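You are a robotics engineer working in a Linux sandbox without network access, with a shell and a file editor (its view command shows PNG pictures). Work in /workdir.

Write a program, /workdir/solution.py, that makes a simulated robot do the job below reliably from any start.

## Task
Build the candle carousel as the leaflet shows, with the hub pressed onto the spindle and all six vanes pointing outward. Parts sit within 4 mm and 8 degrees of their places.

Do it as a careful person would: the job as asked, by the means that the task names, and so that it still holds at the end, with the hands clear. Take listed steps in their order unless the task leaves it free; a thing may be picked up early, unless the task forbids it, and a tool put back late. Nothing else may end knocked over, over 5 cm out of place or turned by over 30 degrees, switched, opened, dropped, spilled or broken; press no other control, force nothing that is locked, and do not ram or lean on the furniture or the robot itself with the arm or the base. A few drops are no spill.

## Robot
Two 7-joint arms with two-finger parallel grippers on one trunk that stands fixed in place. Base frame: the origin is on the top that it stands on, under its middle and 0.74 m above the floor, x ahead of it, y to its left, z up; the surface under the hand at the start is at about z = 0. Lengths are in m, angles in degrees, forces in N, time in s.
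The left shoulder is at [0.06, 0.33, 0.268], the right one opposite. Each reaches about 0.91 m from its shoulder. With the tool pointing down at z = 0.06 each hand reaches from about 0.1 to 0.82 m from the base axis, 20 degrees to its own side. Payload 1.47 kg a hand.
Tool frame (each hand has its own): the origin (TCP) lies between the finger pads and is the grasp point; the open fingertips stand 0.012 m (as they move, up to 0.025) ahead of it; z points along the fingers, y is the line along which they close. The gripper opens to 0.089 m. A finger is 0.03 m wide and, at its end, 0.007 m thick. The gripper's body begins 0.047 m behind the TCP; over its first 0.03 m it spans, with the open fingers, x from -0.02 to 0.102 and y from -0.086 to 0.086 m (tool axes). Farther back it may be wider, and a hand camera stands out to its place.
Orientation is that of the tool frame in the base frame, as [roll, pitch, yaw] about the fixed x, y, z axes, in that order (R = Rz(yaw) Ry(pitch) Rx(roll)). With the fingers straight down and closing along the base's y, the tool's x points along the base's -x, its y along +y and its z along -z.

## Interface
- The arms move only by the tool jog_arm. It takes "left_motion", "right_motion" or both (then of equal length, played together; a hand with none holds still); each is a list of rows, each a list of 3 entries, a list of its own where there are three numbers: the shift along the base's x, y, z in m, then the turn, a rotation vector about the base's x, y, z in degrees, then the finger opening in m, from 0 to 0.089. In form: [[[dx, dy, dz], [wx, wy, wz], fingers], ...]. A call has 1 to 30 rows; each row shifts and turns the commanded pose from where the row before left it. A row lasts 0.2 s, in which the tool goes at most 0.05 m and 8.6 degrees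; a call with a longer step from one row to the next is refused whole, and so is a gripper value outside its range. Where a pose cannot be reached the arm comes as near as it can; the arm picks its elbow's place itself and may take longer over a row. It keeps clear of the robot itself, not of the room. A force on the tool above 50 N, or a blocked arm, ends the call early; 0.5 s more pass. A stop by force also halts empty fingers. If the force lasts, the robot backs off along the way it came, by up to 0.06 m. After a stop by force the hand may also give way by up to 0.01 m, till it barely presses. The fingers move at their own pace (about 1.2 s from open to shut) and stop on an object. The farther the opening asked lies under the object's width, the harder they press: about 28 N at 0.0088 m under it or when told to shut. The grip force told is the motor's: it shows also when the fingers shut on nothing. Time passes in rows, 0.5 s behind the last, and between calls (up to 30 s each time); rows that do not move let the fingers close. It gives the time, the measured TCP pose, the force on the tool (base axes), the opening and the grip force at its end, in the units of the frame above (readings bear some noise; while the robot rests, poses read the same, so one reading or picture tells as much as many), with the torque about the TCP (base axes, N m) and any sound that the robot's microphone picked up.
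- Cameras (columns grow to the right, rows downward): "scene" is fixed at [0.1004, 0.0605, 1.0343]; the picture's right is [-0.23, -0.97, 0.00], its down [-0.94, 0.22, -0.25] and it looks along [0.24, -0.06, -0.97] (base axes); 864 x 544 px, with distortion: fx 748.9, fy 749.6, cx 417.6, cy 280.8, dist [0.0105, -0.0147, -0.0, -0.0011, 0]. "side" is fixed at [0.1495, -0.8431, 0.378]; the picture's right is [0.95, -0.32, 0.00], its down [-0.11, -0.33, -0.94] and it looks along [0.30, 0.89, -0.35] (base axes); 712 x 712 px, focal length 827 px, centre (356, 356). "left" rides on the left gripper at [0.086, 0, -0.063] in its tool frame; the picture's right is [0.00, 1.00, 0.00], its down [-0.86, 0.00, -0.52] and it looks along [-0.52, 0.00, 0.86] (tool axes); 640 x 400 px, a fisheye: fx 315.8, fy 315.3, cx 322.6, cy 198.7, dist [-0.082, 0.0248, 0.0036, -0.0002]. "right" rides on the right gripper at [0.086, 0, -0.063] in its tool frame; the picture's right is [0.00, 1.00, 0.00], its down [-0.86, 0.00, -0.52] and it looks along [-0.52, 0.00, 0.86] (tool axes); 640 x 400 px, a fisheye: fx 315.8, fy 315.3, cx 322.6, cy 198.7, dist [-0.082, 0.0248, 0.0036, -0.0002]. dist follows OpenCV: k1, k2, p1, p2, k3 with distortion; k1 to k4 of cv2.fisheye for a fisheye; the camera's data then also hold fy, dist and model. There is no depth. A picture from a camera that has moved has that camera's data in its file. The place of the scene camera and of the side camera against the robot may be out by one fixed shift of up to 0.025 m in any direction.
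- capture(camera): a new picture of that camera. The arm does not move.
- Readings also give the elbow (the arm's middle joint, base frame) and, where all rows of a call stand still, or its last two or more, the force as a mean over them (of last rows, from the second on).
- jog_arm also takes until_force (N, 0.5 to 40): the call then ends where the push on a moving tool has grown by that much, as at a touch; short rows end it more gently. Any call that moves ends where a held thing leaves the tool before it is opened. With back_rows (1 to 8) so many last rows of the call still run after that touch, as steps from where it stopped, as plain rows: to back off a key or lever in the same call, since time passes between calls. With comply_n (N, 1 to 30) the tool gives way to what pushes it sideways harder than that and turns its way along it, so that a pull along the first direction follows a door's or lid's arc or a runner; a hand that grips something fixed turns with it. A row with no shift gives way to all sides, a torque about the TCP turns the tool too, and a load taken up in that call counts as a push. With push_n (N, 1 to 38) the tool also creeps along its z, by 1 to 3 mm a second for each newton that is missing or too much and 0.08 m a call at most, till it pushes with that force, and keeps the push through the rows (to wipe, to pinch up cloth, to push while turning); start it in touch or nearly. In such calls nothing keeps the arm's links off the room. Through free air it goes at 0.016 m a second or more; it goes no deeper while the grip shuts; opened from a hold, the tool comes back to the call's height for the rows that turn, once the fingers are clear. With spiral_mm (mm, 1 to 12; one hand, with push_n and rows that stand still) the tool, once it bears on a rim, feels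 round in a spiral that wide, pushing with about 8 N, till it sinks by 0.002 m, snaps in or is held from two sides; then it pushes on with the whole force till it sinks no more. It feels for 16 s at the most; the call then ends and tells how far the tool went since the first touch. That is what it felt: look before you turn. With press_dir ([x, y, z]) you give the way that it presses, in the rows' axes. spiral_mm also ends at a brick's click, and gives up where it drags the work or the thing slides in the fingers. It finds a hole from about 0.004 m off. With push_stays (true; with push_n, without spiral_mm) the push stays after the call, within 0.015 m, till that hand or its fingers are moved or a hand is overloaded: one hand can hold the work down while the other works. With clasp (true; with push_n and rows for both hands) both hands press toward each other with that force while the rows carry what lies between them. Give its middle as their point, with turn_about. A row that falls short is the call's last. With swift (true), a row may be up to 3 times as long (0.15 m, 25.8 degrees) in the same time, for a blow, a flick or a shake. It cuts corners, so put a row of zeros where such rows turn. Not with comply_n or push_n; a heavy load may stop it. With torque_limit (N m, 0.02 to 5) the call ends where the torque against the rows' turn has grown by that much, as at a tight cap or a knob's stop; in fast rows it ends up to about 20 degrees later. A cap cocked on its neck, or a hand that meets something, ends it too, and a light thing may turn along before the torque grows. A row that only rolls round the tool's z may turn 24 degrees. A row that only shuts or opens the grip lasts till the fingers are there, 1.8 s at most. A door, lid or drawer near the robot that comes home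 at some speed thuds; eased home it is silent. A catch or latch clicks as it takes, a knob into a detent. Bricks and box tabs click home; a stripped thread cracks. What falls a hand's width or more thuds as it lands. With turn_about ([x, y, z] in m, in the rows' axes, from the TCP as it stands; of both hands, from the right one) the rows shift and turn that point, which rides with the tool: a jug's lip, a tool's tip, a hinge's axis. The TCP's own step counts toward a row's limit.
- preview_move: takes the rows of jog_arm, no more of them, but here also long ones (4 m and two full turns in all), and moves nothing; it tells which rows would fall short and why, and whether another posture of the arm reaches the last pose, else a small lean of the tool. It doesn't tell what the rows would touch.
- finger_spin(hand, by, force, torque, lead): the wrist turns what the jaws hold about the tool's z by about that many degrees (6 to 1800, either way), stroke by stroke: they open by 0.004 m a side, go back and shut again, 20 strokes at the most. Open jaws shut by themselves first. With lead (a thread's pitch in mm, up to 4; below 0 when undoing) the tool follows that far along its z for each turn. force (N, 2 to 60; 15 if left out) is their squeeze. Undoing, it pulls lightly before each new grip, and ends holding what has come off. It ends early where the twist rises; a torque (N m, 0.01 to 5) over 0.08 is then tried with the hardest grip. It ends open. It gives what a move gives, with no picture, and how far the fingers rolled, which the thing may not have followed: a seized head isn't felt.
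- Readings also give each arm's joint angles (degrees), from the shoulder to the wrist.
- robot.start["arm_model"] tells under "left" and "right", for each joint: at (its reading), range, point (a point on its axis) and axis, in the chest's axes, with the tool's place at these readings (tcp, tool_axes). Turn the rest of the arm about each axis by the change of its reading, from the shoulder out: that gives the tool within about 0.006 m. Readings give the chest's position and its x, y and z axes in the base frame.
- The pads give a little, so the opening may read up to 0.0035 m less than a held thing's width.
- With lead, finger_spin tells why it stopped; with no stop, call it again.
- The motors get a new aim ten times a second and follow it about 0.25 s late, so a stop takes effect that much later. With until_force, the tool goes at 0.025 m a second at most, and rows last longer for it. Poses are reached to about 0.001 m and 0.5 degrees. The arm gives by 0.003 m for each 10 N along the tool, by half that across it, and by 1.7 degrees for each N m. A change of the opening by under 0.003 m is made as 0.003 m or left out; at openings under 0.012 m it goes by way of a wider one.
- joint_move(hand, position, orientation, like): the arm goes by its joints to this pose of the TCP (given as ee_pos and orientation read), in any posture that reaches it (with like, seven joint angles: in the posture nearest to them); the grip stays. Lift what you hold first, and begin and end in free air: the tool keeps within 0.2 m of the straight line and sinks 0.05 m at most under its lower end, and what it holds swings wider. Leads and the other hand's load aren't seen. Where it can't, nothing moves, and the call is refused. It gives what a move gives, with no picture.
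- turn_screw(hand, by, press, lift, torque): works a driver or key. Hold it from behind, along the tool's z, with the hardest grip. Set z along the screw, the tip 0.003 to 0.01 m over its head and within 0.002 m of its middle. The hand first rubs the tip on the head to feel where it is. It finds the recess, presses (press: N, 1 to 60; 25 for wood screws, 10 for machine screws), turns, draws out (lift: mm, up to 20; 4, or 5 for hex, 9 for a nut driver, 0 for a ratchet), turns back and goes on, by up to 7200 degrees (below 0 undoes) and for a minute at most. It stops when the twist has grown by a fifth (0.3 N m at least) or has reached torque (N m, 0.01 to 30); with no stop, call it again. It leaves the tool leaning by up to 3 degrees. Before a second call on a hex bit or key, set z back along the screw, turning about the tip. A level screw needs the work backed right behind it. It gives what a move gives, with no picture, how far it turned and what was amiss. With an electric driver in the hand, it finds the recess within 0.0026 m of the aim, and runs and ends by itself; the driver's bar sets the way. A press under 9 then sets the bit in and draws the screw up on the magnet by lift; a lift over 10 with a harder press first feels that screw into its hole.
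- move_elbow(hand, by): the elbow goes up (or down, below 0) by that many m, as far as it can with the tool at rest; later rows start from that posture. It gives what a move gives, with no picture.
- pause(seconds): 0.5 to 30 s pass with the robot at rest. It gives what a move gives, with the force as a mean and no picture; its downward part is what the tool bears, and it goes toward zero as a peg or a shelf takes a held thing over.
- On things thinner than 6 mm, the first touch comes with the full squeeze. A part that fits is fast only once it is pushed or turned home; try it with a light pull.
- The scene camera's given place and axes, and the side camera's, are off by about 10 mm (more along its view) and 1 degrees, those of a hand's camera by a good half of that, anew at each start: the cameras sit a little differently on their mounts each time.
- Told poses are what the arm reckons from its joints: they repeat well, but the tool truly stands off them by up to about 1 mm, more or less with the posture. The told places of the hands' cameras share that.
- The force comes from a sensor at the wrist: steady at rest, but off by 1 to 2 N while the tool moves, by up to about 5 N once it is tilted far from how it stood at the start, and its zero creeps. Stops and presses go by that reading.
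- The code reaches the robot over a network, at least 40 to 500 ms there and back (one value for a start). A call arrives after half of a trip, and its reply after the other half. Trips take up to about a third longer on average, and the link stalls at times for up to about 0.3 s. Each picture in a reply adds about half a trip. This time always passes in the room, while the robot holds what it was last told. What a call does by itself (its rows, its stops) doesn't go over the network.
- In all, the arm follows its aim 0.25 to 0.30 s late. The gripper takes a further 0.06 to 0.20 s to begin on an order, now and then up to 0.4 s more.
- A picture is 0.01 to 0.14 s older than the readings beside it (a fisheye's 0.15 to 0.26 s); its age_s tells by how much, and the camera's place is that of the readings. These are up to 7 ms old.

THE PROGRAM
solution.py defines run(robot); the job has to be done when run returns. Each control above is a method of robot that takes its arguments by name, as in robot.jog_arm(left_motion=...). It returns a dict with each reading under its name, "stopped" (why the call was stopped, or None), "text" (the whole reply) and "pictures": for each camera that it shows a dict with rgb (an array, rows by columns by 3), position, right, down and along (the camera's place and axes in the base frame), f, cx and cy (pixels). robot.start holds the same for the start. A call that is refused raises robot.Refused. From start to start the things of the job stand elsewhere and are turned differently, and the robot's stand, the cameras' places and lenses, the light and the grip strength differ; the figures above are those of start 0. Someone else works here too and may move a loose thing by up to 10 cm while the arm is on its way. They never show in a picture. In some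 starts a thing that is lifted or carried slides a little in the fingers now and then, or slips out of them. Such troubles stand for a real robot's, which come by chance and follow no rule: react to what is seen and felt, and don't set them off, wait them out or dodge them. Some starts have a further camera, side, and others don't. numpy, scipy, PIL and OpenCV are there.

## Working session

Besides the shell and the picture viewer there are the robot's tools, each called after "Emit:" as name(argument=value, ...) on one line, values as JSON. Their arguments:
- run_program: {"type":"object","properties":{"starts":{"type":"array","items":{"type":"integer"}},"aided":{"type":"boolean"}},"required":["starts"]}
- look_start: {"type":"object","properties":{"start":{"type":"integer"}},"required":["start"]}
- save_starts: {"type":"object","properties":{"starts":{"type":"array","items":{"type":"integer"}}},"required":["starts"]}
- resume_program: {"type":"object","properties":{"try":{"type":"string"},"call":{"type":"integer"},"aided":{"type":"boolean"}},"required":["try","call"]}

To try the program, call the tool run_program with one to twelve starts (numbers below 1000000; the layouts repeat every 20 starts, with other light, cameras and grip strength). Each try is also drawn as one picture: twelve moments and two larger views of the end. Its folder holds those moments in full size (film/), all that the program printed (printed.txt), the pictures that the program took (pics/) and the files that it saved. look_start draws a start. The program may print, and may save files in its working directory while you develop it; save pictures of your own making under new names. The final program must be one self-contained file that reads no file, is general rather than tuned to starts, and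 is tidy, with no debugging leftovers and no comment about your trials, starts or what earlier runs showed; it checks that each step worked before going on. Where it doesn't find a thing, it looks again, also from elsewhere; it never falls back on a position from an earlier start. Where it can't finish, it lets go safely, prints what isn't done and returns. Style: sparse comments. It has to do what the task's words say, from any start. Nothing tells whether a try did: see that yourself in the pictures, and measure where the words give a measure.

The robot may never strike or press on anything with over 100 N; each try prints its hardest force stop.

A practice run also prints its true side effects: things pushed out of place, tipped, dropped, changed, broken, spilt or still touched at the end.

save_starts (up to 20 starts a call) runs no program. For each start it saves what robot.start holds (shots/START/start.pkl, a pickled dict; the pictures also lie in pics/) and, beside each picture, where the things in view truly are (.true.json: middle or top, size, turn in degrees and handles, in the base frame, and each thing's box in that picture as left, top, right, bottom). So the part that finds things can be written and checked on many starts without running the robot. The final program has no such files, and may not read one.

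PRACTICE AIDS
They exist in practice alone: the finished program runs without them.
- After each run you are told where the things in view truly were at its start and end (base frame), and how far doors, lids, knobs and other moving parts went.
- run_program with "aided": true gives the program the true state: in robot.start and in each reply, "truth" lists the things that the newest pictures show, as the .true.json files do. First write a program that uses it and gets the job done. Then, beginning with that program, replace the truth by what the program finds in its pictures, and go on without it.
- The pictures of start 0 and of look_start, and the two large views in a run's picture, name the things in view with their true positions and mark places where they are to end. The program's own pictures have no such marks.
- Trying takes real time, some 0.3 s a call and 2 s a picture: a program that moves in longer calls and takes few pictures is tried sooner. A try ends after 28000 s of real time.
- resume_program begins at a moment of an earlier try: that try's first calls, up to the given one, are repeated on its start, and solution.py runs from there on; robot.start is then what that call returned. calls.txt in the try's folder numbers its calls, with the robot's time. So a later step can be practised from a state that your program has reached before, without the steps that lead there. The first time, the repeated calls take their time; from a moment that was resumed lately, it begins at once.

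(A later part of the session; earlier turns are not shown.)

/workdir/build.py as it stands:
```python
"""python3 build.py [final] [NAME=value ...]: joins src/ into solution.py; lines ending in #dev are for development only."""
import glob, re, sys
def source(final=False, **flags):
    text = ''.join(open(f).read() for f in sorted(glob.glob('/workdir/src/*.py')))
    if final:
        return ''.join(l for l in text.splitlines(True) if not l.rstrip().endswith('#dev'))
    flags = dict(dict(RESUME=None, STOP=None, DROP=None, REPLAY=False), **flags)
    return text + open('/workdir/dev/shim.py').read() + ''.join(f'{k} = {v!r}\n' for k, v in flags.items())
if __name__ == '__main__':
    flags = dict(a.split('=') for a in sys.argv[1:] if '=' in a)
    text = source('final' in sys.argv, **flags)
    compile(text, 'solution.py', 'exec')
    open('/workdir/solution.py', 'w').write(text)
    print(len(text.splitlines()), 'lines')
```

```bash
cd /workdir; cat dev/shim.py; cat tr.sh; cat dev/t21.py
```

```text
# ================= development only =================
import os, pickle, time, traceback
np.set_printoptions(precision=2, suppress=True, linewidth=220)
_S = dict(n=0, pic=0, fit=0, t=0.0, log=[], truth={})


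def _p(T):
    return f'{T[:3, 3] / MM} yaw {heading(T[:3, 0]):.1f} lean {swing(Z, T[:3, 2] * np.sign(T[2, 2]))[:2]}'


class Logged:
    def __init__(self, robot):
        self.robot, self.start, self.Refused = robot, robot.start, robot.Refused
        Logged.last = self
        _S['log'].append(('start', {}, self.strip(robot.start)))

    def strip(self, r):
        for t in r.get('truth') or []:
            _S['truth'].setdefault(t['name'], {})
        if r.get('truth'):
            _S['last_truth'] = r['truth']
        r = dict(r)
        r['pictures'] = {k: dict(v, rgb=cv2.imencode('.png', v['rgb'], [cv2.IMWRITE_PNG_COMPRESSION, 1])[1]) for k, v in (r.get('pictures') or {}).items()}
        return r

    def __getattr__(self, name):
        def call(**kw):
            r = getattr(self.robot, name)(**kw)
            _S['n'] += 1
            _S['log'].append((name, kw, self.strip(r)))
            side = 'left' if 'left_motion' in kw or kw.get('hand') == 'left' else 'right'
            if name == 'capture':
                _S['pic'] += 1
                print(f"  #{_S['n']} capture {kw['camera']}")
            elif name == 'pause':
                pass
            elif name == 'preview_move':
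                'fall short' in r['text'] and print(f"  #{_S['n']} preview {r['text'][:200]}")
            else:
                rows = kw.get(side + '_motion', [])
                opts = {k: v for k, v in kw.items() if 'motion' not in k}
                extra = [l for l in r['text'].split('\n') if not l.startswith(('left_', 'right_', 'time', 'chest')) and 'joints allow' not in l]
                print(f"  #{_S['n']} t{r['time']:.0f} {name[:3]} {side[0]} {len(rows)}r {opts or ''} p{np.array(r[side + '_ee_pos']) / MM} o{np.array(r[side + '_orientation'])}"
                      f" F{np.array(r[side + '_wrist_force'])} gap {r[side + '_finger_gap'] / MM:.1f}/{r[side + '_grasp_force']:.0f} q{np.round(r[side + '_joint angles']).astype(int)} e{r[side + '_elbow'][2]:.2f} {' '.join(extra)[:400]}")
            return r
        return call


def overlay(fit, tag):
    ims = []
    for (shot, place, shape, solids), (pts, found, normal, trust) in zip(fit.views, fit.marks):
        if not len(pts):
            continue
        at = shot.project(apply(place(fit.x), pts))
        lo = np.clip(at.min(0) - 25, 0, None).astype(int); hi = np.minimum(at.max(0) + 25, [640, 400]).astype(int)
        k = min(6.0, 640 / max(hi[0] - lo[0], 1), 560 / max(hi[1] - lo[1], 1))
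        im = cv2.resize(np.clip(shot.rgb[lo[1]:hi[1], lo[0]:hi[0]] * 1.25, 0, 255).astype(np.uint8), None, fx=k, fy=k, interpolation=cv2.INTER_CUBIC)
        miss = np.sum((at - found) * normal, axis=1)
        for a, m, t in zip(at, miss, trust):
            c = (0, 255, 0) if abs(m) < 1 and t > 0.3 else (255, 0, 0) if t > 0.3 else (60, 120, 255)
            cv2.circle(im, tuple(np.round(((a - lo + 0.5) * k - 0.5) * 16).astype(int)), 22, c, -1, cv2.LINE_AA, 4)
        ims.append(im)
    if ims:
        h = max(i.shape[0] for i in ims)
        im = np.hstack([np.pad(i, ((0, h - i.shape[0]), (0, 4), (0, 0))) for i in ims[-4:]])
        os.makedirs('fits', exist_ok=True)
        cv2.imwrite(f"fits/{_S['n']:03d}_{tag}.jpg", im[..., ::-1], [cv2.IMWRITE_JPEG_QUALITY, 88])


def dbg(tag, fit=None, *more):
    if isinstance(fit, Fit):
        print(f'    {tag}: score {fit.score:.2f} n {fit.count} x {fit.x}', _p(fit.pose) if hasattr(fit, 'pose') and not tag.startswith(('held', 'slid')) else '', *more)
        overlay(fit, tag.replace(' ', '_'))
    else:
        print('    ' + tag, *[_p(m) if isinstance(m, np.ndarray) and m.shape == (4, 4) else m for m in ((fit,) + more if fit is not None else more)])


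NAMES = dict(base='carousel base', pillar='pillar', taper='beeswax taper', spindle='tree spindle', bridge='top bridge', hub='vane hub', vane='vane')
MIDDLE = dict(base=(0, 0, 20), pillar=(0, 0, 88.5), taper=(0, 0, 40), spindle=(0, 0, 110), bridge=(0, 0, 6), hub=(0, 0, 20.5), vane=(46, 0, 0.4))


def true_error(kind, pose):
    if not _S.get('last_truth'):
        return ''
    c = apply(pose, np.array(MIDDLE[kind.name]) * MM)
    t = min((t for t in _S['last_truth'] if t['name'] == NAMES[kind.name]), key=lambda t: np.linalg.norm(c - t['centre']))
    return f"TRUE{np.round((c - t['centre']) / MM, 1)} yaw {t['yaw']} tilt {t['tilt']}"


def checkpoint(job):
    job.robot.pause(seconds=0.5)
    arms = [{k: v for k, v in a.__dict__.items() if k not in ('robot', 'load')} for a in job.arms]
    things = [dict(t.__dict__, kind=None, seat=job.seats.index(t.seat) if t.seat else None) for t in job.things]
    pickle.dump((things, arms, (job.presses, job.snapped, job.racks)), open(f"state_{_S['n']}.pkl", 'wb'))
    print(f"CHECKPOINT {_S['n']}")


def restore(job, path):
    things, arms, more = pickle.load(open(path, 'rb'))
    job.presses, job.snapped, job.racks = more
    for t, d in zip(job.things, things):
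        t.__dict__.update(d, kind=t.kind, seat=None if d['seat'] is None else job.seats[d['seat']])
    for a, d in zip(job.arms, arms):
        a.__dict__.update({k: v for k, v in d.items() if k != 'home'})
    _S['n'] = int(path.split('_')[-1][:-4])


def inject():
    mount, play = Job.mount, Arm.play
    state = {}

    def mounting(job, seats):
        if 'rng' not in state:
            rng = state['rng'] = np.random.default_rng(int(abs(job.robot.start['left_ee_pos'][0]) * 1e5) + len(DROP))
            groups = dict(p=[0, 1], s=[2], b=[3], t=[4, 5, 6, 7], h=[8], v=range(9, 15), x=[0, 1, 2, 2], y=[3, 8, 8])
            state['chosen'] = {int(rng.choice(groups[c])) for c in DROP}
        k = 15 - len(job.empty())
        state['armed'] = k if k in state['chosen'] else None
        return mount(job, seats)

    def playing(arm, poses, **options):
        if arm.load and state.get('armed') is not None and len(poses) > 6 and not options:
            state['chosen'].discard(state['armed']); state['armed'] = None
            n = min(int(state['rng'].integers(3, 12)), len(poses) - 1)
            rows = arm.rows(poses[:n + 3])
            arm.opening = arm.load.kind.width + 8
            for row in rows[n:]:
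                row[2] = arm.opening * MM
            arm.read(arm.robot.jog_arm(**{arm.side + '_motion': rows})); arm.aim = arm.reading
            raise Trouble('DEV DROP ' + arm.load.kind.name)
        return play(arm, poses, **options)
    Job.mount, Arm.play = mounting, playing


def halt(mishaps):
    if mishaps >= int(STOP or 99):
        raise RuntimeError('dev stop')


_run = run
import builtins
_out = []


def print(*a):
    text = ' '.join(str(x) for x in a)
    _out.append(text)
    if REPLAY or not text.startswith(('  ', 'CHECK')):
        builtins.print(text)


def run(robot):
    t0 = time.time(); c0 = time.process_time()
    DROP and inject()
    try:
        _run(Logged(robot))
    except Exception:
        print(traceback.format_exc().strip().split('\n')[-1]); _out.append(traceback.format_exc())
        if not REPLAY:
            lg = Logged.last
            lg.pause(seconds=1.5); lg.capture(camera='scene'); lg.capture(camera='left'); lg.capture(camera='right')
    finally:
        if not REPLAY:
            pickle.dump(_S['log'], open('log.pkl', 'wb'))
            open('trace.txt', 'w').write('\n'.join(_out) + '\n')
        print(f"calls {_S['n']} pics {_S['pic']} wall {time.time() - t0:.0f} cpu {time.process_time() - c0:.0f}")
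#!/bin/bash
# tr.sh run [pattern]: compact trace
grep -v capture /workdir/runs/$1/trace.txt | sed -E 's/ q\[[^]]*\]//; s/ +/ /g; s/until_force/uf/; s/stopped in row ([0-9]+) \([a-z]+ hand\): the force on the tool changed.*/FELT row \1/; s/\[ /[/g' | grep -E "${2:-.}" | cut -c1-${W:-200}
"""Fallen parts: python3 t21.py kinds runs"""
from kit import *
import time
g=env(True); K={k.name:k for k in g['COUNTS']}; A=g['apply']
def err(kind,pose,truth):
    c=A(pose,np.array(g['MIDDLE'][kind.name])*.001); t=min((t for t in truth if t['name']==g['NAMES'][kind.name]),key=lambda t:np.linalg.norm(c-t['centre']))
    return np.round((c-t['centre'])*1000,0),round(g['lean'](pose)),t
for run in sys.argv[2:]:
    run='018_start'+run; R=Run(g,run)
    n0=[n for n,(name,kw,r) in enumerate(R.log) if name=='capture' and kw['camera']=='scene'][-1]
    caps=[n for n,(name,kw,r) in enumerate(R.log) if name=='capture' and kw['camera']!='scene']
    shots=[R.shot(n) for n in caps if n<n0][-8:]; close=[R.shot(n) for n in caps if n>n0]; truth=R.truth(n0)
    rp=Replay(run); job=g['Job'](rp)
    f=f'/workdir/dev/surv_{run}.pkl'
    if not os.path.exists(f):
        log=[]; g['dbg']=lambda tag,*a: log.append((tag,a[0]))
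        job.survey(shots); pickle.dump(log,open(f,'wb')); g['dbg']=lambda *a:None; job=g['Job'](rp)
    for tag,pose in pickle.load(open(f,'rb')):
        kind=K[tag.split()[1]]; e,l,t=err(kind,pose,truth)
        if np.abs(e).max()<6 and t['tilt']<12: job.lost(kind)[0].lay(pose)
    for kind in reversed(K.values()):
        if kind.name not in sys.argv[1]: continue
        for _ in range(len(job.lost(kind))):
            t0=time.time(); found=job.traces(kind,shots); t1=time.time()
            pose=found[0].pose; e,l,t=err(kind,pose,truth); c=g['middle'](kind,pose)
            false=max([f.score for f in found if np.abs(err(kind,f.pose,truth)[0]).max()>40],default=0)
            near=sorted(close+shots,key=lambda s: s.remoteness(c))[:3]
            fit=job.make_out(kind,g['climb'](near,kind.trail,pose,(3,2,1.5,1)),near); f2=job.make_out(kind,pose,near); tag='c' if fit.merit()>f2.merit()+10 else ''; fit=max(fit,f2,key=g['Fit'].merit); e2,l2,t2=err(kind,fit.pose,truth)
            ok=np.abs(e2).max()<3.5 and abs(l2-t2['tilt'])<6
            if ok: print(f"{kind.name[:3]}{t['tilt']} r{np.degrees(np.arctan2(*fit.pose[2,1:3])):.0f} p{-np.degrees(np.arcsin(fit.pose[2,0])):.0f} z{fit.pose[2,3]*1000:.1f} {found[0].score:.2f}/{false:.2f}>{fit.score:.2f}{tag}",end='; ',flush=True)
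            else: print('\nBAD',run[9:],kind.name,f"tilt {t['tilt']} z {t['centre'][2]*1000:.0f} | {found[0].score:.2f} (false {false:.2f})",e,l,'| fit',e2,l2,f'{fit.score:.2f}',f'{t1-t0:.0f}s',flush=True)
            g['_S']['n']=int(run[9:]); g['overlay'](fit,f'{kind.name}{_}')
            if fit.score>0.5: job.lost(kind)[0].lay(fit.pose)
            else: break
```

```bash
cd /workdir/dev; time python3 t20.py vane 2>&1 | tail -12; cat t22.py | head -50
```

```text
122 317 vane hold 20 firm [-0.53  0.46  0.06] 25/18 err [0.4 0.1 0.5] lean 1 true 2 was [-0.1  0.1  0.9] 1
122 337 vane hold 0 SLID [-1.03  2.07  6.12] 47/3 err [-0.   0.3  0.7] lean 6 true 6 was [0.1 0.2 5.3] 0
122 410 vane hold -0 SLID [-0.49  2.71  3.4 ] 48/2 err [-0.4  0.6  0.1] lean 4 true 5 was [-0.4  0.5  4.3] 1
123 340 vane hold 1 SLID [-1.06  1.46  4.24] 47/3 err [1.5 0.6 0.1] lean 4 true 4 was [1.2 0.6 3.3] 1
124 463 vane hold 20 firm [-0.2   0.68 -0.29] 24/19 err [ 0.6  0.2 -0.4] lean 1 true 1 was [0.4 0.2 0.1] 1
124 484 vane hold -0 SLID [-0.64 -0.43  2.56] 46/3 err [ 1.1 -0.3 -0.9] lean 3 true 3 was [ 0.9 -0.3 -0.3] 1
125 313 vane hold -0 SLID [-1.56  1.81  1.15] 35/15 err [ 1.6  0.5 -0.3] lean 1 true 3 was [0.2 0.4 2. ] 0
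125 355 vane hold -0 SLID [-1.56  1.86  1.58] 43/7 err [ 1.8  0.  -0. ] lean 2 true 3 was [ 0.5 -0.1  2.4] 0
129 391 vane hold -1 SLID [-0.54 -0.37  1.24] 46/4 err [-0.7  0.4  1.2] lean 1 true 1 was [-1.1  0.4  1.4] 1
129 411 vane hold 20 SLID [ 0.14 -1.41  0.15] 38/6 err [1.4 0.7 1.1] lean 0 true 1 was [ 1.6  0.7 -0.2] 0
130 437 vane hold 0 SLID [-1.05  1.78  3.91] 48/2 err [-0.1  0.  -0.2] lean 4 true 5 was [-0.5 -0.   3.2] 1
87 rms [0.74 0.61 0.91 1.05 0.68 0.6  1.47 1.67] max [1.85 1.62 2.78 5.22 1.59 1.62 5.29 5.65]
"""Dry run of plans for fallen parts."""
from plan import *
import time
rng=np.random.default_rng(int(sys.argv[1]))
g['dbg']=lambda *a:None
cases=[(Pillar,0,lying(9)),(Spindle,2,lying(51,103)),(Taper,5,lying(7)),(Taper,5,frame()),(Hub,8,frame(Z*.028,turn(Y*90))),(Hub,8,frame(Z*.036,turn(Y*146))),
 (Vane,10,Vane.falls[0]),(Vane,10,frame(Z*.0125,turn(X*169))),(Vane,10,frame(Z*.0125,turn(X*-169))),(Vane,10,frame(Z*.005,turn(Y*-8)@turn(X*83))),(Vane,13,frame(Z*.012,turn(X*140)))]
for K,step,rest in cases:
    job=layout(int(rng.choice([0,1,3,6])))
    for t in job.known():
        if t.kind.rack: job.racks.append(balls(circle(12,t.kind.rack-12,t.pose[:2,3]/MM,6),12))
    for k in range(step):
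        seat=job.due()[0]; thing=[t for t in job.all(seat.kind) if not t.seat][0]; thing.lay(seat.pose,seat)
    thing=[t for t in job.all(K) if not t.seat][0]
    while True:
        y=rng.uniform(.05,.4)*(-1 if K is Vane else 1); thing.lay(frame([rng.uniform(.18,.47),y,0])@spin(rng.uniform(0,360))@rest,fallen=True)
        if gap_between(thing.room(),job.around(thing))>0: break
    t0=time.time(); cost,th,seat,arm,h,turned=job.choose(job.due()); first=job.cost(arm,thing.pose@h,K.opening,job.around(thing))
    print(K.name,round(lean(rest)),np.round(middle(K,thing.pose)[:2],2),f'direct {arm.side} {cost:.1f} pick {first:.1f} tilt {np.linalg.norm(split(thing.pose@h)[0]):.0f}',end=' | ')
    cost,arm,pinch,place=min(job.layouts(thing),key=lambda w:w[0]); P=place@inverse(pinch)
    print(f'lay {arm.side} {cost:.1f} pinch {[i for i,p in enumerate(K.pinches) if p is pinch]} tilt {np.linalg.norm(split(thing.pose@pinch)[0]):.0f}->{np.linalg.norm(split(place)[0]):.0f} lean {lean(P):.0f} low {(thing.room(P)@[0,0,1,-1]).min()/MM:.0f}',np.round(middle(K,P)[:2],2),job.rehearse(arm,thing,pinch,place),f'{time.time()-t0:.0f}s')
real	0m20.947s
user	0m19.644s
sys	0m0.527s
```

```bash
cd /workdir; python3 build.py STOP=8; rm -rf dev/src_019; cp -r src dev/src_019; df -h /workdir | tail -1; du -sh runs
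```

```text
1875 lines
/dev/vda        252G  5.0G   77G   7% /
3.4G	runs
```

Emit:
run_program(starts=[139,140,141,142,143,144,145,146], aided=true)

```text
start 139: the program ran to its end; ended at 763 s after 438 calls; force stops 0; side effects: none; picture: runs/019_start139/film.png
truly, at the start (base frame, m): carousel base middle [0.372, -0.017, 0.02], turned -94.0 degrees; pillar middle [0.44, 0.385, 0.094], turned -90.0 degrees; pillar middle [0.44, 0.335, 0.094], turned -90.0 degrees; beeswax taper middle [0.44, 0.28, 0.044], turned -90.0 degrees; beeswax taper middle [0.44, 0.238, 0.044], turned -90.0 degrees; beeswax taper middle [0.44, 0.196, 0.044], turned -90.0 degrees; beeswax taper middle [0.44, 0.154, 0.044], turned -90.0 degrees; tree spindle middle [0.295, 0.35, 0.114], turned -90.0 degrees; top bridge middle [0.29, 0.209, 0.006], turned -21.0 degrees; vane middle [0.273, -0.206, 0.026], turned -90.0 degrees; vane middle [0.335, -0.206, 0.026], turned -90.0 degrees; vane middle [0.397, -0.206, 0.026], turned -90.0 degrees; vane middle [0.273, -0.348, 0.026], turned -90.0 degrees; vane middle [0.335, -0.348, 0.026], turned -90.0 degrees; vane middle [0.397, -0.348, 0.026], turned -90.0 degrees; vane hub middle [0.188, 0.109, 0.021], turned -114.0 degrees
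truly, at the end (base frame, m): carousel base middle [0.372, -0.017, 0.02], turned -94.0 degrees; pillar middle [0.377, 0.045, 0.096], turned -139.0 degrees; pillar middle [0.368, -0.078, 0.096], turned -139.0 degrees; beeswax taper middle [0.31, -0.071, 0.062], turned -170.0 degrees; beeswax taper middle [0.434, 0.037, 0.062], turned -19.0 degrees; beeswax taper middle [0.426, -0.079, 0.062], turned -19.0 degrees; beeswax taper middle [0.318, 0.045, 0.062], turned 146.0 degrees; tree spindle middle [0.373, -0.017, 0.116], turned -138.0 degrees; top bridge middle [0.373, -0.017, 0.172], turned -94.0 degrees; vane middle [0.358, -0.079, 0.225], turned -104.0 degrees; vane middle [0.436, 0.001, 0.224], turned 16.0 degrees; vane middle [0.311, -0.034, 0.225], turned -164.0 degrees; vane middle [0.39, 0.046, 0.224], turned 76.0 degrees; vane middle [0.42, -0.062, 0.224], turned -44.0 degrees; vane middle [0.327, 0.029, 0.225], turned 136.0 degrees; vane hub middle [0.374, -0.017, 0.223], turned -164.0 degrees
The carousel is built.
calls 438 pics 96 wall 853 cpu 50

start 140: the program ran to its end; ended at 755 s after 438 calls; force stops 0; side effects: none; picture: runs/019_start140/film.png
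truly, at the start (base frame, m): carousel base middle [0.386, -0.025, 0.02], turned -96.0 degrees; pillar middle [0.44, 0.385, 0.094], turned -90.0 degrees; pillar middle [0.44, 0.335, 0.094], turned -90.0 degrees; beeswax taper middle [0.44, 0.28, 0.044], turned -90.0 degrees; beeswax taper middle [0.44, 0.238, 0.044], turned -90.0 degrees; beeswax taper middle [0.44, 0.196, 0.044], turned -90.0 degrees; beeswax taper middle [0.44, 0.154, 0.044], turned -90.0 degrees; tree spindle middle [0.295, 0.35, 0.114], turned -90.0 degrees; top bridge middle [0.236, 0.236, 0.006], turned -31.0 degrees; vane middle [0.273, -0.206, 0.026], turned -90.0 degrees; vane middle [0.335, -0.206, 0.026], turned -90.0 degrees; vane middle [0.397, -0.206, 0.026], turned -90.0 degrees; vane middle [0.273, -0.348, 0.026], turned -90.0 degrees; vane middle [0.335, -0.348, 0.026], turned -90.0 degrees; vane middle [0.397, -0.348, 0.026], turned -90.0 degrees; vane hub middle [0.177, 0.053, 0.021], turned -120.0 degrees
truly, at the end (base frame, m): carousel base middle [0.386, -0.025, 0.02], turned -96.0 degrees; pillar middle [0.393, 0.037, 0.096], turned -141.0 degrees; pillar middle [0.379, -0.086, 0.096], turned -141.0 degrees; beeswax taper middle [0.438, -0.088, 0.062], turned -126.0 degrees; beeswax taper middle [0.335, 0.039, 0.062], turned -157.0 degrees; beeswax taper middle [0.322, -0.076, 0.062], turned -156.0 degrees; beeswax taper middle [0.45, 0.027, 0.062], turned -36.0 degrees; tree spindle middle [0.387, -0.025, 0.116], turned -141.0 degrees; top bridge middle [0.386, -0.024, 0.172], turned -96.0 degrees; vane middle [0.369, -0.086, 0.225], turned -107.0 degrees; vane middle [0.45, -0.009, 0.224], turned 13.0 degrees; vane middle [0.324, -0.039, 0.225], turned -167.0 degrees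; vane middle [0.406, 0.038, 0.224], turned 73.0 degrees; vane middle [0.432, -0.071, 0.225], turned -47.0 degrees; vane middle [0.343, 0.023, 0.225], turned 133.0 degrees; vane hub middle [0.387, -0.024, 0.223], turned -167.0 degrees
The carousel is built.
calls 438 pics 93 wall 840 cpu 50

start 141: the program ran to its end; ended at 1158 s after 805 calls; force stops 0; side effects: none; picture: runs/019_start141/film.png
truly, at the start (base frame, m): carousel base middle [0.326, -0.022, 0.02], turned -88.0 degrees; pillar middle [0.44, 0.385, 0.094], turned -90.0 degrees; pillar middle [0.44, 0.335, 0.094], turned -90.0 degrees; beeswax taper middle [0.44, 0.28, 0.044], turned -90.0 degrees; beeswax taper middle [0.44, 0.238, 0.044], turned -90.0 degrees; beeswax taper middle [0.44, 0.196, 0.044], turned -90.0 degrees; beeswax taper middle [0.44, 0.154, 0.044], turned -90.0 degrees; tree spindle middle [0.295, 0.35, 0.114], turned -90.0 degrees; top bridge middle [0.282, 0.244, 0.006], turned -13.0 degrees; vane middle [0.273, -0.206, 0.026], turned -90.0 degrees; vane middle [0.335, -0.206, 0.026], turned -90.0 degrees; vane middle [0.397, -0.206, 0.026], turned -90.0 degrees; vane middle [0.273, -0.348, 0.026], turned -90.0 degrees; vane middle [0.335, -0.348, 0.026], turned -90.0 degrees; vane middle [0.397, -0.348, 0.026], turned -90.0 degrees; vane hub middle [0.249, 0.136, 0.021], turned -106.0 degrees
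truly, at the end (base frame, m): carousel base middle [0.326, -0.022, 0.02], turned -88.0 degrees; pillar middle [0.324, 0.04, 0.096], turned -148.0 degrees; pillar middle [0.329, -0.083, 0.096], turned -148.0 degrees; beeswax taper middle [0.27, -0.082, 0.062], turned 168.0 degrees; beeswax taper middle [0.266, 0.034, 0.062], turned -163.0 degrees; beeswax taper middle [0.382, 0.039, 0.062], turned 17.0 degrees; beeswax taper middle [0.387, -0.077, 0.062], turned -43.0 degrees; tree spindle middle [0.326, -0.021, 0.116], turned -149.0 degrees; top bridge middle [0.326, -0.021, 0.172], turned -88.0 degrees; vane middle [0.339, 0.042, 0.224], turned 78.0 degrees; vane middle [0.264, -0.041, 0.225], turned -162.0 degrees; vane middle [0.374, -0.064, 0.225], turned -42.0 degrees; vane middle [0.273, -0.348, 0.026], turned -90.0 degrees; vane middle [0.313, -0.085, 0.225], turned -102.0 degrees; vane middle [0.277, 0.022, 0.224], turned 138.0 degrees; vane hub middle [0.326, -0.021, 0.223], turned -102.0 degrees
Setback: no hand could bring the vane to its place as it lay
Setback: no hand could bring the vane to its place as it lay
Setback: no hand could bring the vane to its place as it lay
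Setback: no hand could bring the vane to its place as it lay
Setback: no hand could bring the vane to its place as it lay
Setback: no hand could bring the vane to its place as it lay
Setback: no hand could bring the vane to its place as it lay
Setback: no hand could bring the vane to its place as it lay
RuntimeError: dev stop
calls 805 pics 173 wall 1226 cpu 65

start 142: the program ran to its end; ended at 807 s after 542 calls; force stops 1, the hardest at 61 N; side effects: none; picture: runs/019_start142/film.png
truly, at the start (base frame, m): carousel base middle [0.377, -0.01, 0.02], turned -96.0 degrees; pillar middle [0.44, 0.385, 0.094], turned -90.0 degrees; pillar middle [0.44, 0.335, 0.094], turned -90.0 degrees; beeswax taper middle [0.44, 0.28, 0.044], turned -90.0 degrees; beeswax taper middle [0.44, 0.238, 0.044], turned -90.0 degrees; beeswax taper middle [0.44, 0.196, 0.044], turned -90.0 degrees; beeswax taper middle [0.44, 0.154, 0.044], turned -90.0 degrees; tree spindle middle [0.295, 0.35, 0.114], turned -90.0 degrees; top bridge middle [0.273, 0.232, 0.006], turned 9.0 degrees; vane middle [0.273, -0.206, 0.026], turned -90.0 degrees; vane middle [0.335, -0.206, 0.026], turned -90.0 degrees; vane middle [0.397, -0.206, 0.026], turned -90.0 degrees; vane middle [0.273, -0.348, 0.026], turned -90.0 degrees; vane middle [0.335, -0.348, 0.026], turned -90.0 degrees; vane middle [0.397, -0.348, 0.026], turned -90.0 degrees; vane hub middle [0.204, 0.145, 0.021], turned -101.0 degrees
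truly, at the end (base frame, m): carousel base middle [0.377, -0.01, 0.02], turned -96.0 degrees; pillar middle [0.384, 0.052, 0.096], turned -139.0 degrees; pillar middle [0.37, -0.071, 0.096], turned -146.0 degrees; beeswax taper middle [0.441, 0.041, 0.062], turned -20.0 degrees; beeswax taper middle [0.326, 0.054, 0.062], turned -142.0 degrees; beeswax taper middle [0.313, -0.061, 0.062], turned -156.0 degrees; beeswax taper middle [0.429, -0.074, 0.062], turned -38.0 degrees; tree spindle middle [0.377, -0.009, 0.116], turned -149.0 degrees; top bridge middle [0.377, -0.009, 0.172], turned -96.0 degrees; vane middle [0.352, -0.068, 0.225], turned -112.0 degrees; vane middle [0.441, 0.0, 0.225], turned 8.0 degrees; vane middle [0.312, -0.017, 0.224], turned -172.0 degrees; vane middle [0.401, 0.052, 0.224], turned 68.0 degrees; vane middle [0.416, -0.06, 0.225], turned -52.0 degrees; vane middle [0.337, 0.043, 0.224], turned 128.0 degrees; vane hub middle [0.376, -0.008, 0.223], turned -112.0 degrees
Setback: a taper is not on its seat
Setback: stopped in row 21 (right hand): the force on the tool passed its limit at 61 N (the readings are from after the stop); the commanded pose is now the measured one
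The carousel is built.
calls 542 pics 124 wall 924 cpu 64

start 143: the program ran to its end; ended at 671 s after 446 calls; force stops 0; side effects: none; picture: runs/019_start143/film.png
truly, at the start (base frame, m): carousel base middle [0.319, -0.007, 0.02], turned -87.0 degrees; pillar middle [0.44, 0.385, 0.094], turned -90.0 degrees; pillar middle [0.44, 0.335, 0.094], turned -90.0 degrees; beeswax taper middle [0.44, 0.28, 0.044], turned -90.0 degrees; beeswax taper middle [0.44, 0.238, 0.044], turned -90.0 degrees; beeswax taper middle [0.44, 0.196, 0.044], turned -90.0 degrees; beeswax taper middle [0.44, 0.154, 0.044], turned -90.0 degrees; tree spindle middle [0.295, 0.35, 0.114], turned -90.0 degrees; top bridge middle [0.189, 0.216, 0.006], turned 26.0 degrees; vane middle [0.273, -0.206, 0.026], turned -90.0 degrees; vane middle [0.335, -0.206, 0.026], turned -90.0 degrees; vane middle [0.397, -0.206, 0.026], turned -90.0 degrees; vane middle [0.273, -0.348, 0.026], turned -90.0 degrees; vane middle [0.335, -0.348, 0.026], turned -90.0 degrees; vane middle [0.397, -0.348, 0.026], turned -90.0 degrees; vane hub middle [0.156, 0.032, 0.021], turned -74.0 degrees
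truly, at the end (base frame, m): carousel base middle [0.319, -0.007, 0.02], turned -87.0 degrees; pillar middle [0.316, 0.055, 0.096], turned -147.0 degrees; pillar middle [0.322, -0.069, 0.096], turned -146.0 degrees; beeswax taper middle [0.38, -0.062, 0.062], turned -132.0 degrees; beeswax taper middle [0.373, 0.054, 0.062], turned -27.0 degrees; beeswax taper middle [0.258, 0.047, 0.062], turned -147.0 degrees; beeswax taper middle [0.264, -0.069, 0.062], turned -147.0 degrees; tree spindle middle [0.319, -0.007, 0.116], turned -147.0 degrees; top bridge middle [0.319, -0.007, 0.172], turned -87.0 degrees; vane middle [0.331, 0.058, 0.224], turned 80.0 degrees; vane middle [0.258, -0.028, 0.225], turned -160.0 degrees; vane middle [0.369, -0.048, 0.225], turned -40.0 degrees; vane middle [0.38, 0.016, 0.224], turned 20.0 degrees; vane middle [0.308, -0.07, 0.225], turned -100.0 degrees; vane middle [0.27, 0.036, 0.224], turned 140.0 degrees; vane hub middle [0.319, -0.006, 0.223], turned -100.0 degrees
The carousel is built.
calls 446 pics 93 wall 795 cpu 50

start 144: the program ran to its end; ended at 787 s after 490 calls; force stops 0; side effects: none; picture: runs/019_start144/film.png
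truly, at the start (base frame, m): carousel base middle [0.38, -0.021, 0.02], turned -99.0 degrees; pillar middle [0.44, 0.385, 0.094], turned -90.0 degrees; pillar middle [0.44, 0.335, 0.094], turned -90.0 degrees; beeswax taper middle [0.44, 0.28, 0.044], turned -90.0 degrees; beeswax taper middle [0.44, 0.238, 0.044], turned -90.0 degrees; beeswax taper middle [0.44, 0.196, 0.044], turned -90.0 degrees; beeswax taper middle [0.44, 0.154, 0.044], turned -90.0 degrees; tree spindle middle [0.295, 0.35, 0.114], turned -90.0 degrees; top bridge middle [0.296, 0.223, 0.006], turned -2.0 degrees; vane middle [0.273, -0.206, 0.026], turned -90.0 degrees; vane middle [0.335, -0.206, 0.026], turned -90.0 degrees; vane middle [0.397, -0.206, 0.026], turned -90.0 degrees; vane middle [0.273, -0.348, 0.026], turned -90.0 degrees; vane middle [0.335, -0.348, 0.026], turned -90.0 degrees; vane middle [0.397, -0.348, 0.026], turned -90.0 degrees; vane hub middle [0.17, 0.127, 0.021], turned -59.0 degrees
truly, at the end (base frame, m): carousel base middle [0.38, -0.021, 0.02], turned -99.0 degrees; pillar middle [0.39, 0.04, 0.096], turned -144.0 degrees; pillar middle [0.371, -0.082, 0.096], turned -144.0 degrees; beeswax taper middle [0.332, 0.045, 0.062], turned -144.0 degrees; beeswax taper middle [0.428, -0.087, 0.062], turned -39.0 degrees; beeswax taper middle [0.314, -0.069, 0.062], turned -159.0 degrees; beeswax taper middle [0.447, 0.028, 0.062], turned -38.0 degrees; tree spindle middle [0.38, -0.021, 0.116], turned -143.0 degrees; top bridge middle [0.381, -0.021, 0.172], turned -99.0 degrees; vane middle [0.363, -0.083, 0.225], turned -106.0 degrees; vane middle [0.443, -0.005, 0.225], turned 14.0 degrees; vane middle [0.317, -0.036, 0.225], turned -166.0 degrees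; vane middle [0.398, 0.042, 0.225], turned 74.0 degrees; vane middle [0.425, -0.067, 0.225], turned -46.0 degrees; vane middle [0.335, 0.026, 0.224], turned 134.0 degrees; vane hub middle [0.38, -0.021, 0.223], turned -106.0 degrees
Setback: a vane is not on its seat
The carousel is built.
calls 490 pics 108 wall 882 cpu 51

start 145: the program ran to its end; ended at 862 s after 429 calls; force stops 0; side effects: none; picture: runs/019_start145/film.png
truly, at the start (base frame, m): carousel base middle [0.334, 0.005, 0.02], turned -90.0 degrees; pillar middle [0.44, 0.385, 0.094], turned -90.0 degrees; pillar middle [0.44, 0.335, 0.094], turned -90.0 degrees; beeswax taper middle [0.44, 0.28, 0.044], turned -90.0 degrees; beeswax taper middle [0.44, 0.238, 0.044], turned -90.0 degrees; beeswax taper middle [0.44, 0.196, 0.044], turned -90.0 degrees; beeswax taper middle [0.44, 0.154, 0.044], turned -90.0 degrees; tree spindle middle [0.295, 0.35, 0.114], turned -90.0 degrees; top bridge middle [0.318, 0.227, 0.006], turned -9.0 degrees; vane middle [0.273, -0.206, 0.026], turned -90.0 degrees; vane middle [0.335, -0.206, 0.026], turned -90.0 degrees; vane middle [0.397, -0.206, 0.026], turned -90.0 degrees; vane middle [0.273, -0.348, 0.026], turned -90.0 degrees; vane middle [0.335, -0.348, 0.026], turned -90.0 degrees; vane middle [0.397, -0.348, 0.026], turned -90.0 degrees; vane hub middle [0.274, 0.161, 0.021], turned -90.0 degrees
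truly, at the end (base frame, m): carousel base middle [0.334, 0.005, 0.02], turned -90.0 degrees; pillar middle [0.335, -0.057, 0.096], turned -150.0 degrees; pillar middle [0.334, 0.067, 0.096], turned -135.0 degrees; beeswax taper middle [0.276, -0.054, 0.062], turned 165.0 degrees; beeswax taper middle [0.393, -0.053, 0.062], turned -90.0 degrees; beeswax taper middle [0.392, 0.063, 0.062], turned -29.0 degrees; beeswax taper middle [0.275, 0.063, 0.062], turned -150.0 degrees; tree spindle middle [0.335, 0.006, 0.116], turned -149.0 degrees; top bridge middle [0.335, 0.005, 0.172], turned -90.0 degrees; vane middle [0.324, -0.058, 0.225], turned -100.0 degrees; vane middle [0.274, -0.016, 0.225], turned -160.0 degrees; vane middle [0.397, 0.028, 0.224], turned 20.0 degrees; vane middle [0.347, 0.07, 0.224], turned 80.0 degrees; vane middle [0.286, 0.048, 0.225], turned 140.0 degrees; vane middle [0.385, -0.036, 0.224], turned -40.0 degrees; vane hub middle [0.335, 0.006, 0.223], turned -100.0 degrees
The carousel is built.
calls 429 pics 94 wall 914 cpu 49

start 146: the program ran to its end; ended at 1103 s after 662 calls; force stops 0; side effects: none; picture: runs/019_start146/film.png
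truly, at the start (base frame, m): carousel base middle [0.317, -0.017, 0.02], turned -99.0 degrees; pillar middle [0.44, 0.385, 0.094], turned -90.0 degrees; pillar middle [0.44, 0.335, 0.094], turned -90.0 degrees; beeswax taper middle [0.44, 0.28, 0.044], turned -90.0 degrees; beeswax taper middle [0.44, 0.238, 0.044], turned -90.0 degrees; beeswax taper middle [0.44, 0.196, 0.044], turned -90.0 degrees; beeswax taper middle [0.44, 0.154, 0.044], turned -90.0 degrees; tree spindle middle [0.295, 0.35, 0.114], turned -90.0 degrees; top bridge middle [0.235, 0.201, 0.006], turned -31.0 degrees; vane middle [0.273, -0.206, 0.026], turned -90.0 degrees; vane middle [0.335, -0.206, 0.026], turned -90.0 degrees; vane middle [0.397, -0.206, 0.026], turned -90.0 degrees; vane middle [0.273, -0.348, 0.026], turned -90.0 degrees; vane middle [0.335, -0.348, 0.026], turned -90.0 degrees; vane middle [0.397, -0.348, 0.026], turned -90.0 degrees; vane hub middle [0.131, 0.059, 0.021], turned -91.0 degrees
truly, at the end (base frame, m): carousel base middle [0.317, -0.017, 0.02], turned -99.0 degrees; pillar middle [0.327, 0.044, 0.096], turned -145.0 degrees; pillar middle [0.307, -0.078, 0.096], turned -145.0 degrees; beeswax taper middle [0.269, 0.05, 0.062], turned -144.0 degrees; beeswax taper middle [0.25, -0.065, 0.062], turned -159.0 degrees; beeswax taper middle [0.365, -0.084, 0.062], turned -40.0 degrees; beeswax taper middle [0.384, 0.031, 0.062], turned -39.0 degrees; tree spindle middle [0.317, -0.017, 0.116], turned -145.0 degrees; top bridge middle [0.317, -0.017, 0.172], turned 81.0 degrees; vane middle [0.273, -0.206, 0.026], turned -90.0 degrees; vane middle [0.335, -0.206, 0.026], turned -90.0 degrees; vane middle [0.397, -0.206, 0.026], turned -90.0 degrees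; vane middle [0.273, -0.348, 0.026], turned -90.0 degrees; vane middle [0.335, -0.348, 0.026], turned -90.0 degrees; vane middle [0.397, -0.348, 0.026], turned -90.0 degrees; vane hub middle [0.121, -0.032, 0.021], turned -96.0 degrees
Setback: the hub is not where it was
Setback: no hand could bring the hub to its place as it lay
Setback: no hand could bring the hub to its place as it lay
Setback: no hand could bring the hub to its place as it lay
Setback: no hand could bring the hub to its place as it lay
Setback: no hand could bring the hub to its place as it lay
Setback: no hand could bring the hub to its place as it lay
Setback: no hand could bring the hub to its place as it lay
RuntimeError: dev stop
calls 662 pics 176 wall 1055 cpu 66
```

```bash
cd /workdir; W=230 ./tr.sh 019_start141 'plan vane|Setback|preview' | head -40
```

```text
 plan vane right cost 0.95 [335. -184.98 54.7 ] yaw 90.1 lean [22.57 -1.05] [286.29 -32.94 255.03] yaw 18.6 lean [6.12 -18.93]
 plan vane left cost 1.73 [272.86 -181.65 53.75] yaw 90.1 lean [12.74 -1.42] [334.89 19.7 253.27] yaw -101.5 lean [-10.18 2.2 ]
 plan vane right cost 0.44 [397.09 -182.03 54.12] yaw 90.0 lean [12.96 -0.75] [356.4 -46.93 253.52] yaw 138.5 lean [6.2 7.86]
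 plan vane right cost 1.42 [334.8 -320.85 52.17] yaw 89.7 lean [2.15 -1.15] [319.08 -56.01 252.21] yaw 78.2 lean [-0.08 0.01]
 plan vane right cost 2.84 [396.94 -321.55 51.9 ] yaw 89.6 lean [2.45 -1.51] [299.61 5.77 251.68] yaw -41.8 lean [-0.23 0.27]
 plan vane right cost 4.39 [272.67 -326.68 54.73] yaw 90.2 lean [22.4 -1.1] [367.45 -7.12 255.18] yaw -161.6 lean [-6.57 18.93]
 #417 preview right hand would fall short: row 9 (row 9: the arm would meet the robot's body; short by 0.025 m and 3.0 degrees; another posture of the arm reaches the last pose)
 #418 preview right hand would fall short: row 18 (row 18: the arm would meet the robot's body; short by 0.026 m and 0.0 degrees; another posture of the arm reaches the last pose)
 #419 preview right hand would fall short: row 13, 16, 18 (row 13: the arm would meet the robot's body; short by 0.0 m and 3.0 degrees; another posture of the arm reaches the last pose)
 #420 preview right hand would fall short: row 19 (row 19: the arm would meet the robot's body; short by 0.025 m and 0.0 degrees; another posture of the arm reaches the last pose)
 #421 preview right hand would fall short: row 9, 12 (row 9: the arm would meet the robot's body; short by 0.012 m and 2.0 degrees; another posture of the arm reaches the last pose)
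 #422 preview right hand would fall short: row 18, 19 (row 18: the arm would meet the robot's body; short by 0.01 m and 0.0 degrees; another posture of the arm reaches the last pose)
 #423 preview right hand would fall short: row 18, 19 (row 18: the arm would meet the robot's body; short by 0.018 m and 0.0 degrees; another posture of the arm reaches the last pose)
 #424 preview right hand would fall short: row 19, 22 (row 19: the arm would meet the robot's body; short by 0.012 m and 0.0 degrees; another posture of the arm reaches the last pose)
 plan vane right cost 5.74 [272.67 -326.68 54.73] yaw 90.2 lean [22.4 -1.1] [367.45 -7.12 255.18] yaw -161.6 lean [-6.57 18.93]
 #426 preview right hand would fall short: row 9 (row 9: the arm would meet the robot's body; short by 0.025 m and 3.0 degrees; another posture of the arm reaches the last pose)
 #427 preview right hand would fall short: row 18 (row 18: the arm would meet the robot's body; short by 0.026 m and 0.0 degrees; another posture of the arm reaches the last pose)
 #428 preview right hand would fall short: row 13, 16, 18 (row 13: the arm would meet the robot's body; short by 0.0 m and 3.0 degrees; another posture of the arm reaches the last pose)
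 #429 preview right hand would fall short: row 19 (row 19: the arm would meet the robot's body; short by 0.025 m and 0.0 degrees; another posture of the arm reaches the last pose)
 #430 preview right hand would fall short: row 9, 12 (row 9: the arm would meet the robot's body; short by 0.012 m and 2.0 degrees; another posture of the arm reaches the last pose)
 #431 preview right hand would fall short: row 18, 19 (row 18: the arm would meet the robot's body; short by 0.01 m and 0.0 degrees; another posture of the arm reaches the last pose)
 #432 preview right hand would fall short: row 18, 19 (row 18: the arm would meet the robot's body; short by 0.018 m and 0.0 degrees; another posture of the arm reaches the last pose)
 #433 preview right hand would fall short: row 19, 22 (row 19: the arm would meet the robot's body; short by 0.012 m and 0.0 degrees; another posture of the arm reaches the last pose)
 plan vane right cost 6.94 [272.67 -326.68 54.73] yaw 90.2 lean [22.4 -1.1] [367.45 -7.12 255.18] yaw -161.6 lean [-6.57 18.93]
 #435 preview right hand would fall short: row 9 (row 9: the arm would meet the robot's body; short by 0.025 m and 3.0 degrees; another posture of the arm reaches the last pose)
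 #436 preview right hand would fall short: row 18 (row 18: the arm would meet the robot's body; short by 0.026 m and 0.0 degrees; another posture of the arm reaches the last pose)
 #437 preview right hand would fall short: row 13, 16, 18 (row 13: the arm would meet the robot's body; short by 0.0 m and 3.0 degrees; another posture of the arm reaches the last pose)
 #438 preview right hand would fall short: row 19 (row 19: the arm would meet the robot's body; short by 0.025 m and 0.0 degrees; another posture of the arm reaches the last pose)
 #439 preview right hand would fall short: row 9, 12 (row 9: the arm would meet the robot's body; short by 0.012 m and 2.0 degrees; another posture of the arm reaches the last pose)
 #440 preview right hand would fall short: row 18, 19 (row 18: the arm would meet the robot's body; short by 0.01 m and 0.0 degrees; another posture of the arm reaches the last pose)
 #441 preview right hand would fall short: row 18, 19 (row 18: the arm would meet the robot's body; short by 0.018 m and 0.0 degrees; another posture of the arm reaches the last pose)
 #442 preview right hand would fall short: row 19, 22 (row 19: the arm would meet the robot's body; short by 0.012 m and 0.0 degrees; another posture of the arm reaches the last pose)
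 plan vane left cost 7.21 [272.74 -320.77 52.37] yaw 89.8 lean [2.4 -1.06] [361.95 -8.98 252.59] yaw -161.5 lean [-0.23 -0.03]
 #444 preview left hand would fall short: row 22 (row 22: the arm is stretched; short by 0.009 m and 0.0 degrees; another posture of the arm reaches the last pose)
 #445 preview left hand would fall short: row 22 (row 22: the arm is stretched; short by 0.016 m and 0.0 degrees; another posture of the arm reaches the last pose)
 #446 preview left hand would fall short: row 21 (row 21: the arm is stretched; short by 0.021 m and 3.0 degrees; another posture of the arm reaches the last pose)
 #447 preview left hand would fall short: row 20, 21 (row 20: the arm is stretched; short by 0.022 m and 0.0 degrees; another posture of the arm reaches the last pose)
 #448 preview left hand would fall short: row 21, 22 (row 21: the arm is stretched; short by 0.024 m and 0.0 degrees; another posture of the arm reaches the last pose)
 #449 preview left hand would fall short: row 21 (row 21: the arm is stretched; short by 0.028 m and 5.0 degrees; another posture of the arm reaches the last pose)
 #450 preview left hand would fall short: row 20, 21 (row 20: the arm is stretched; short by 0.029 m and 0.0 degrees; another posture of the arm reaches the last pose)
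```

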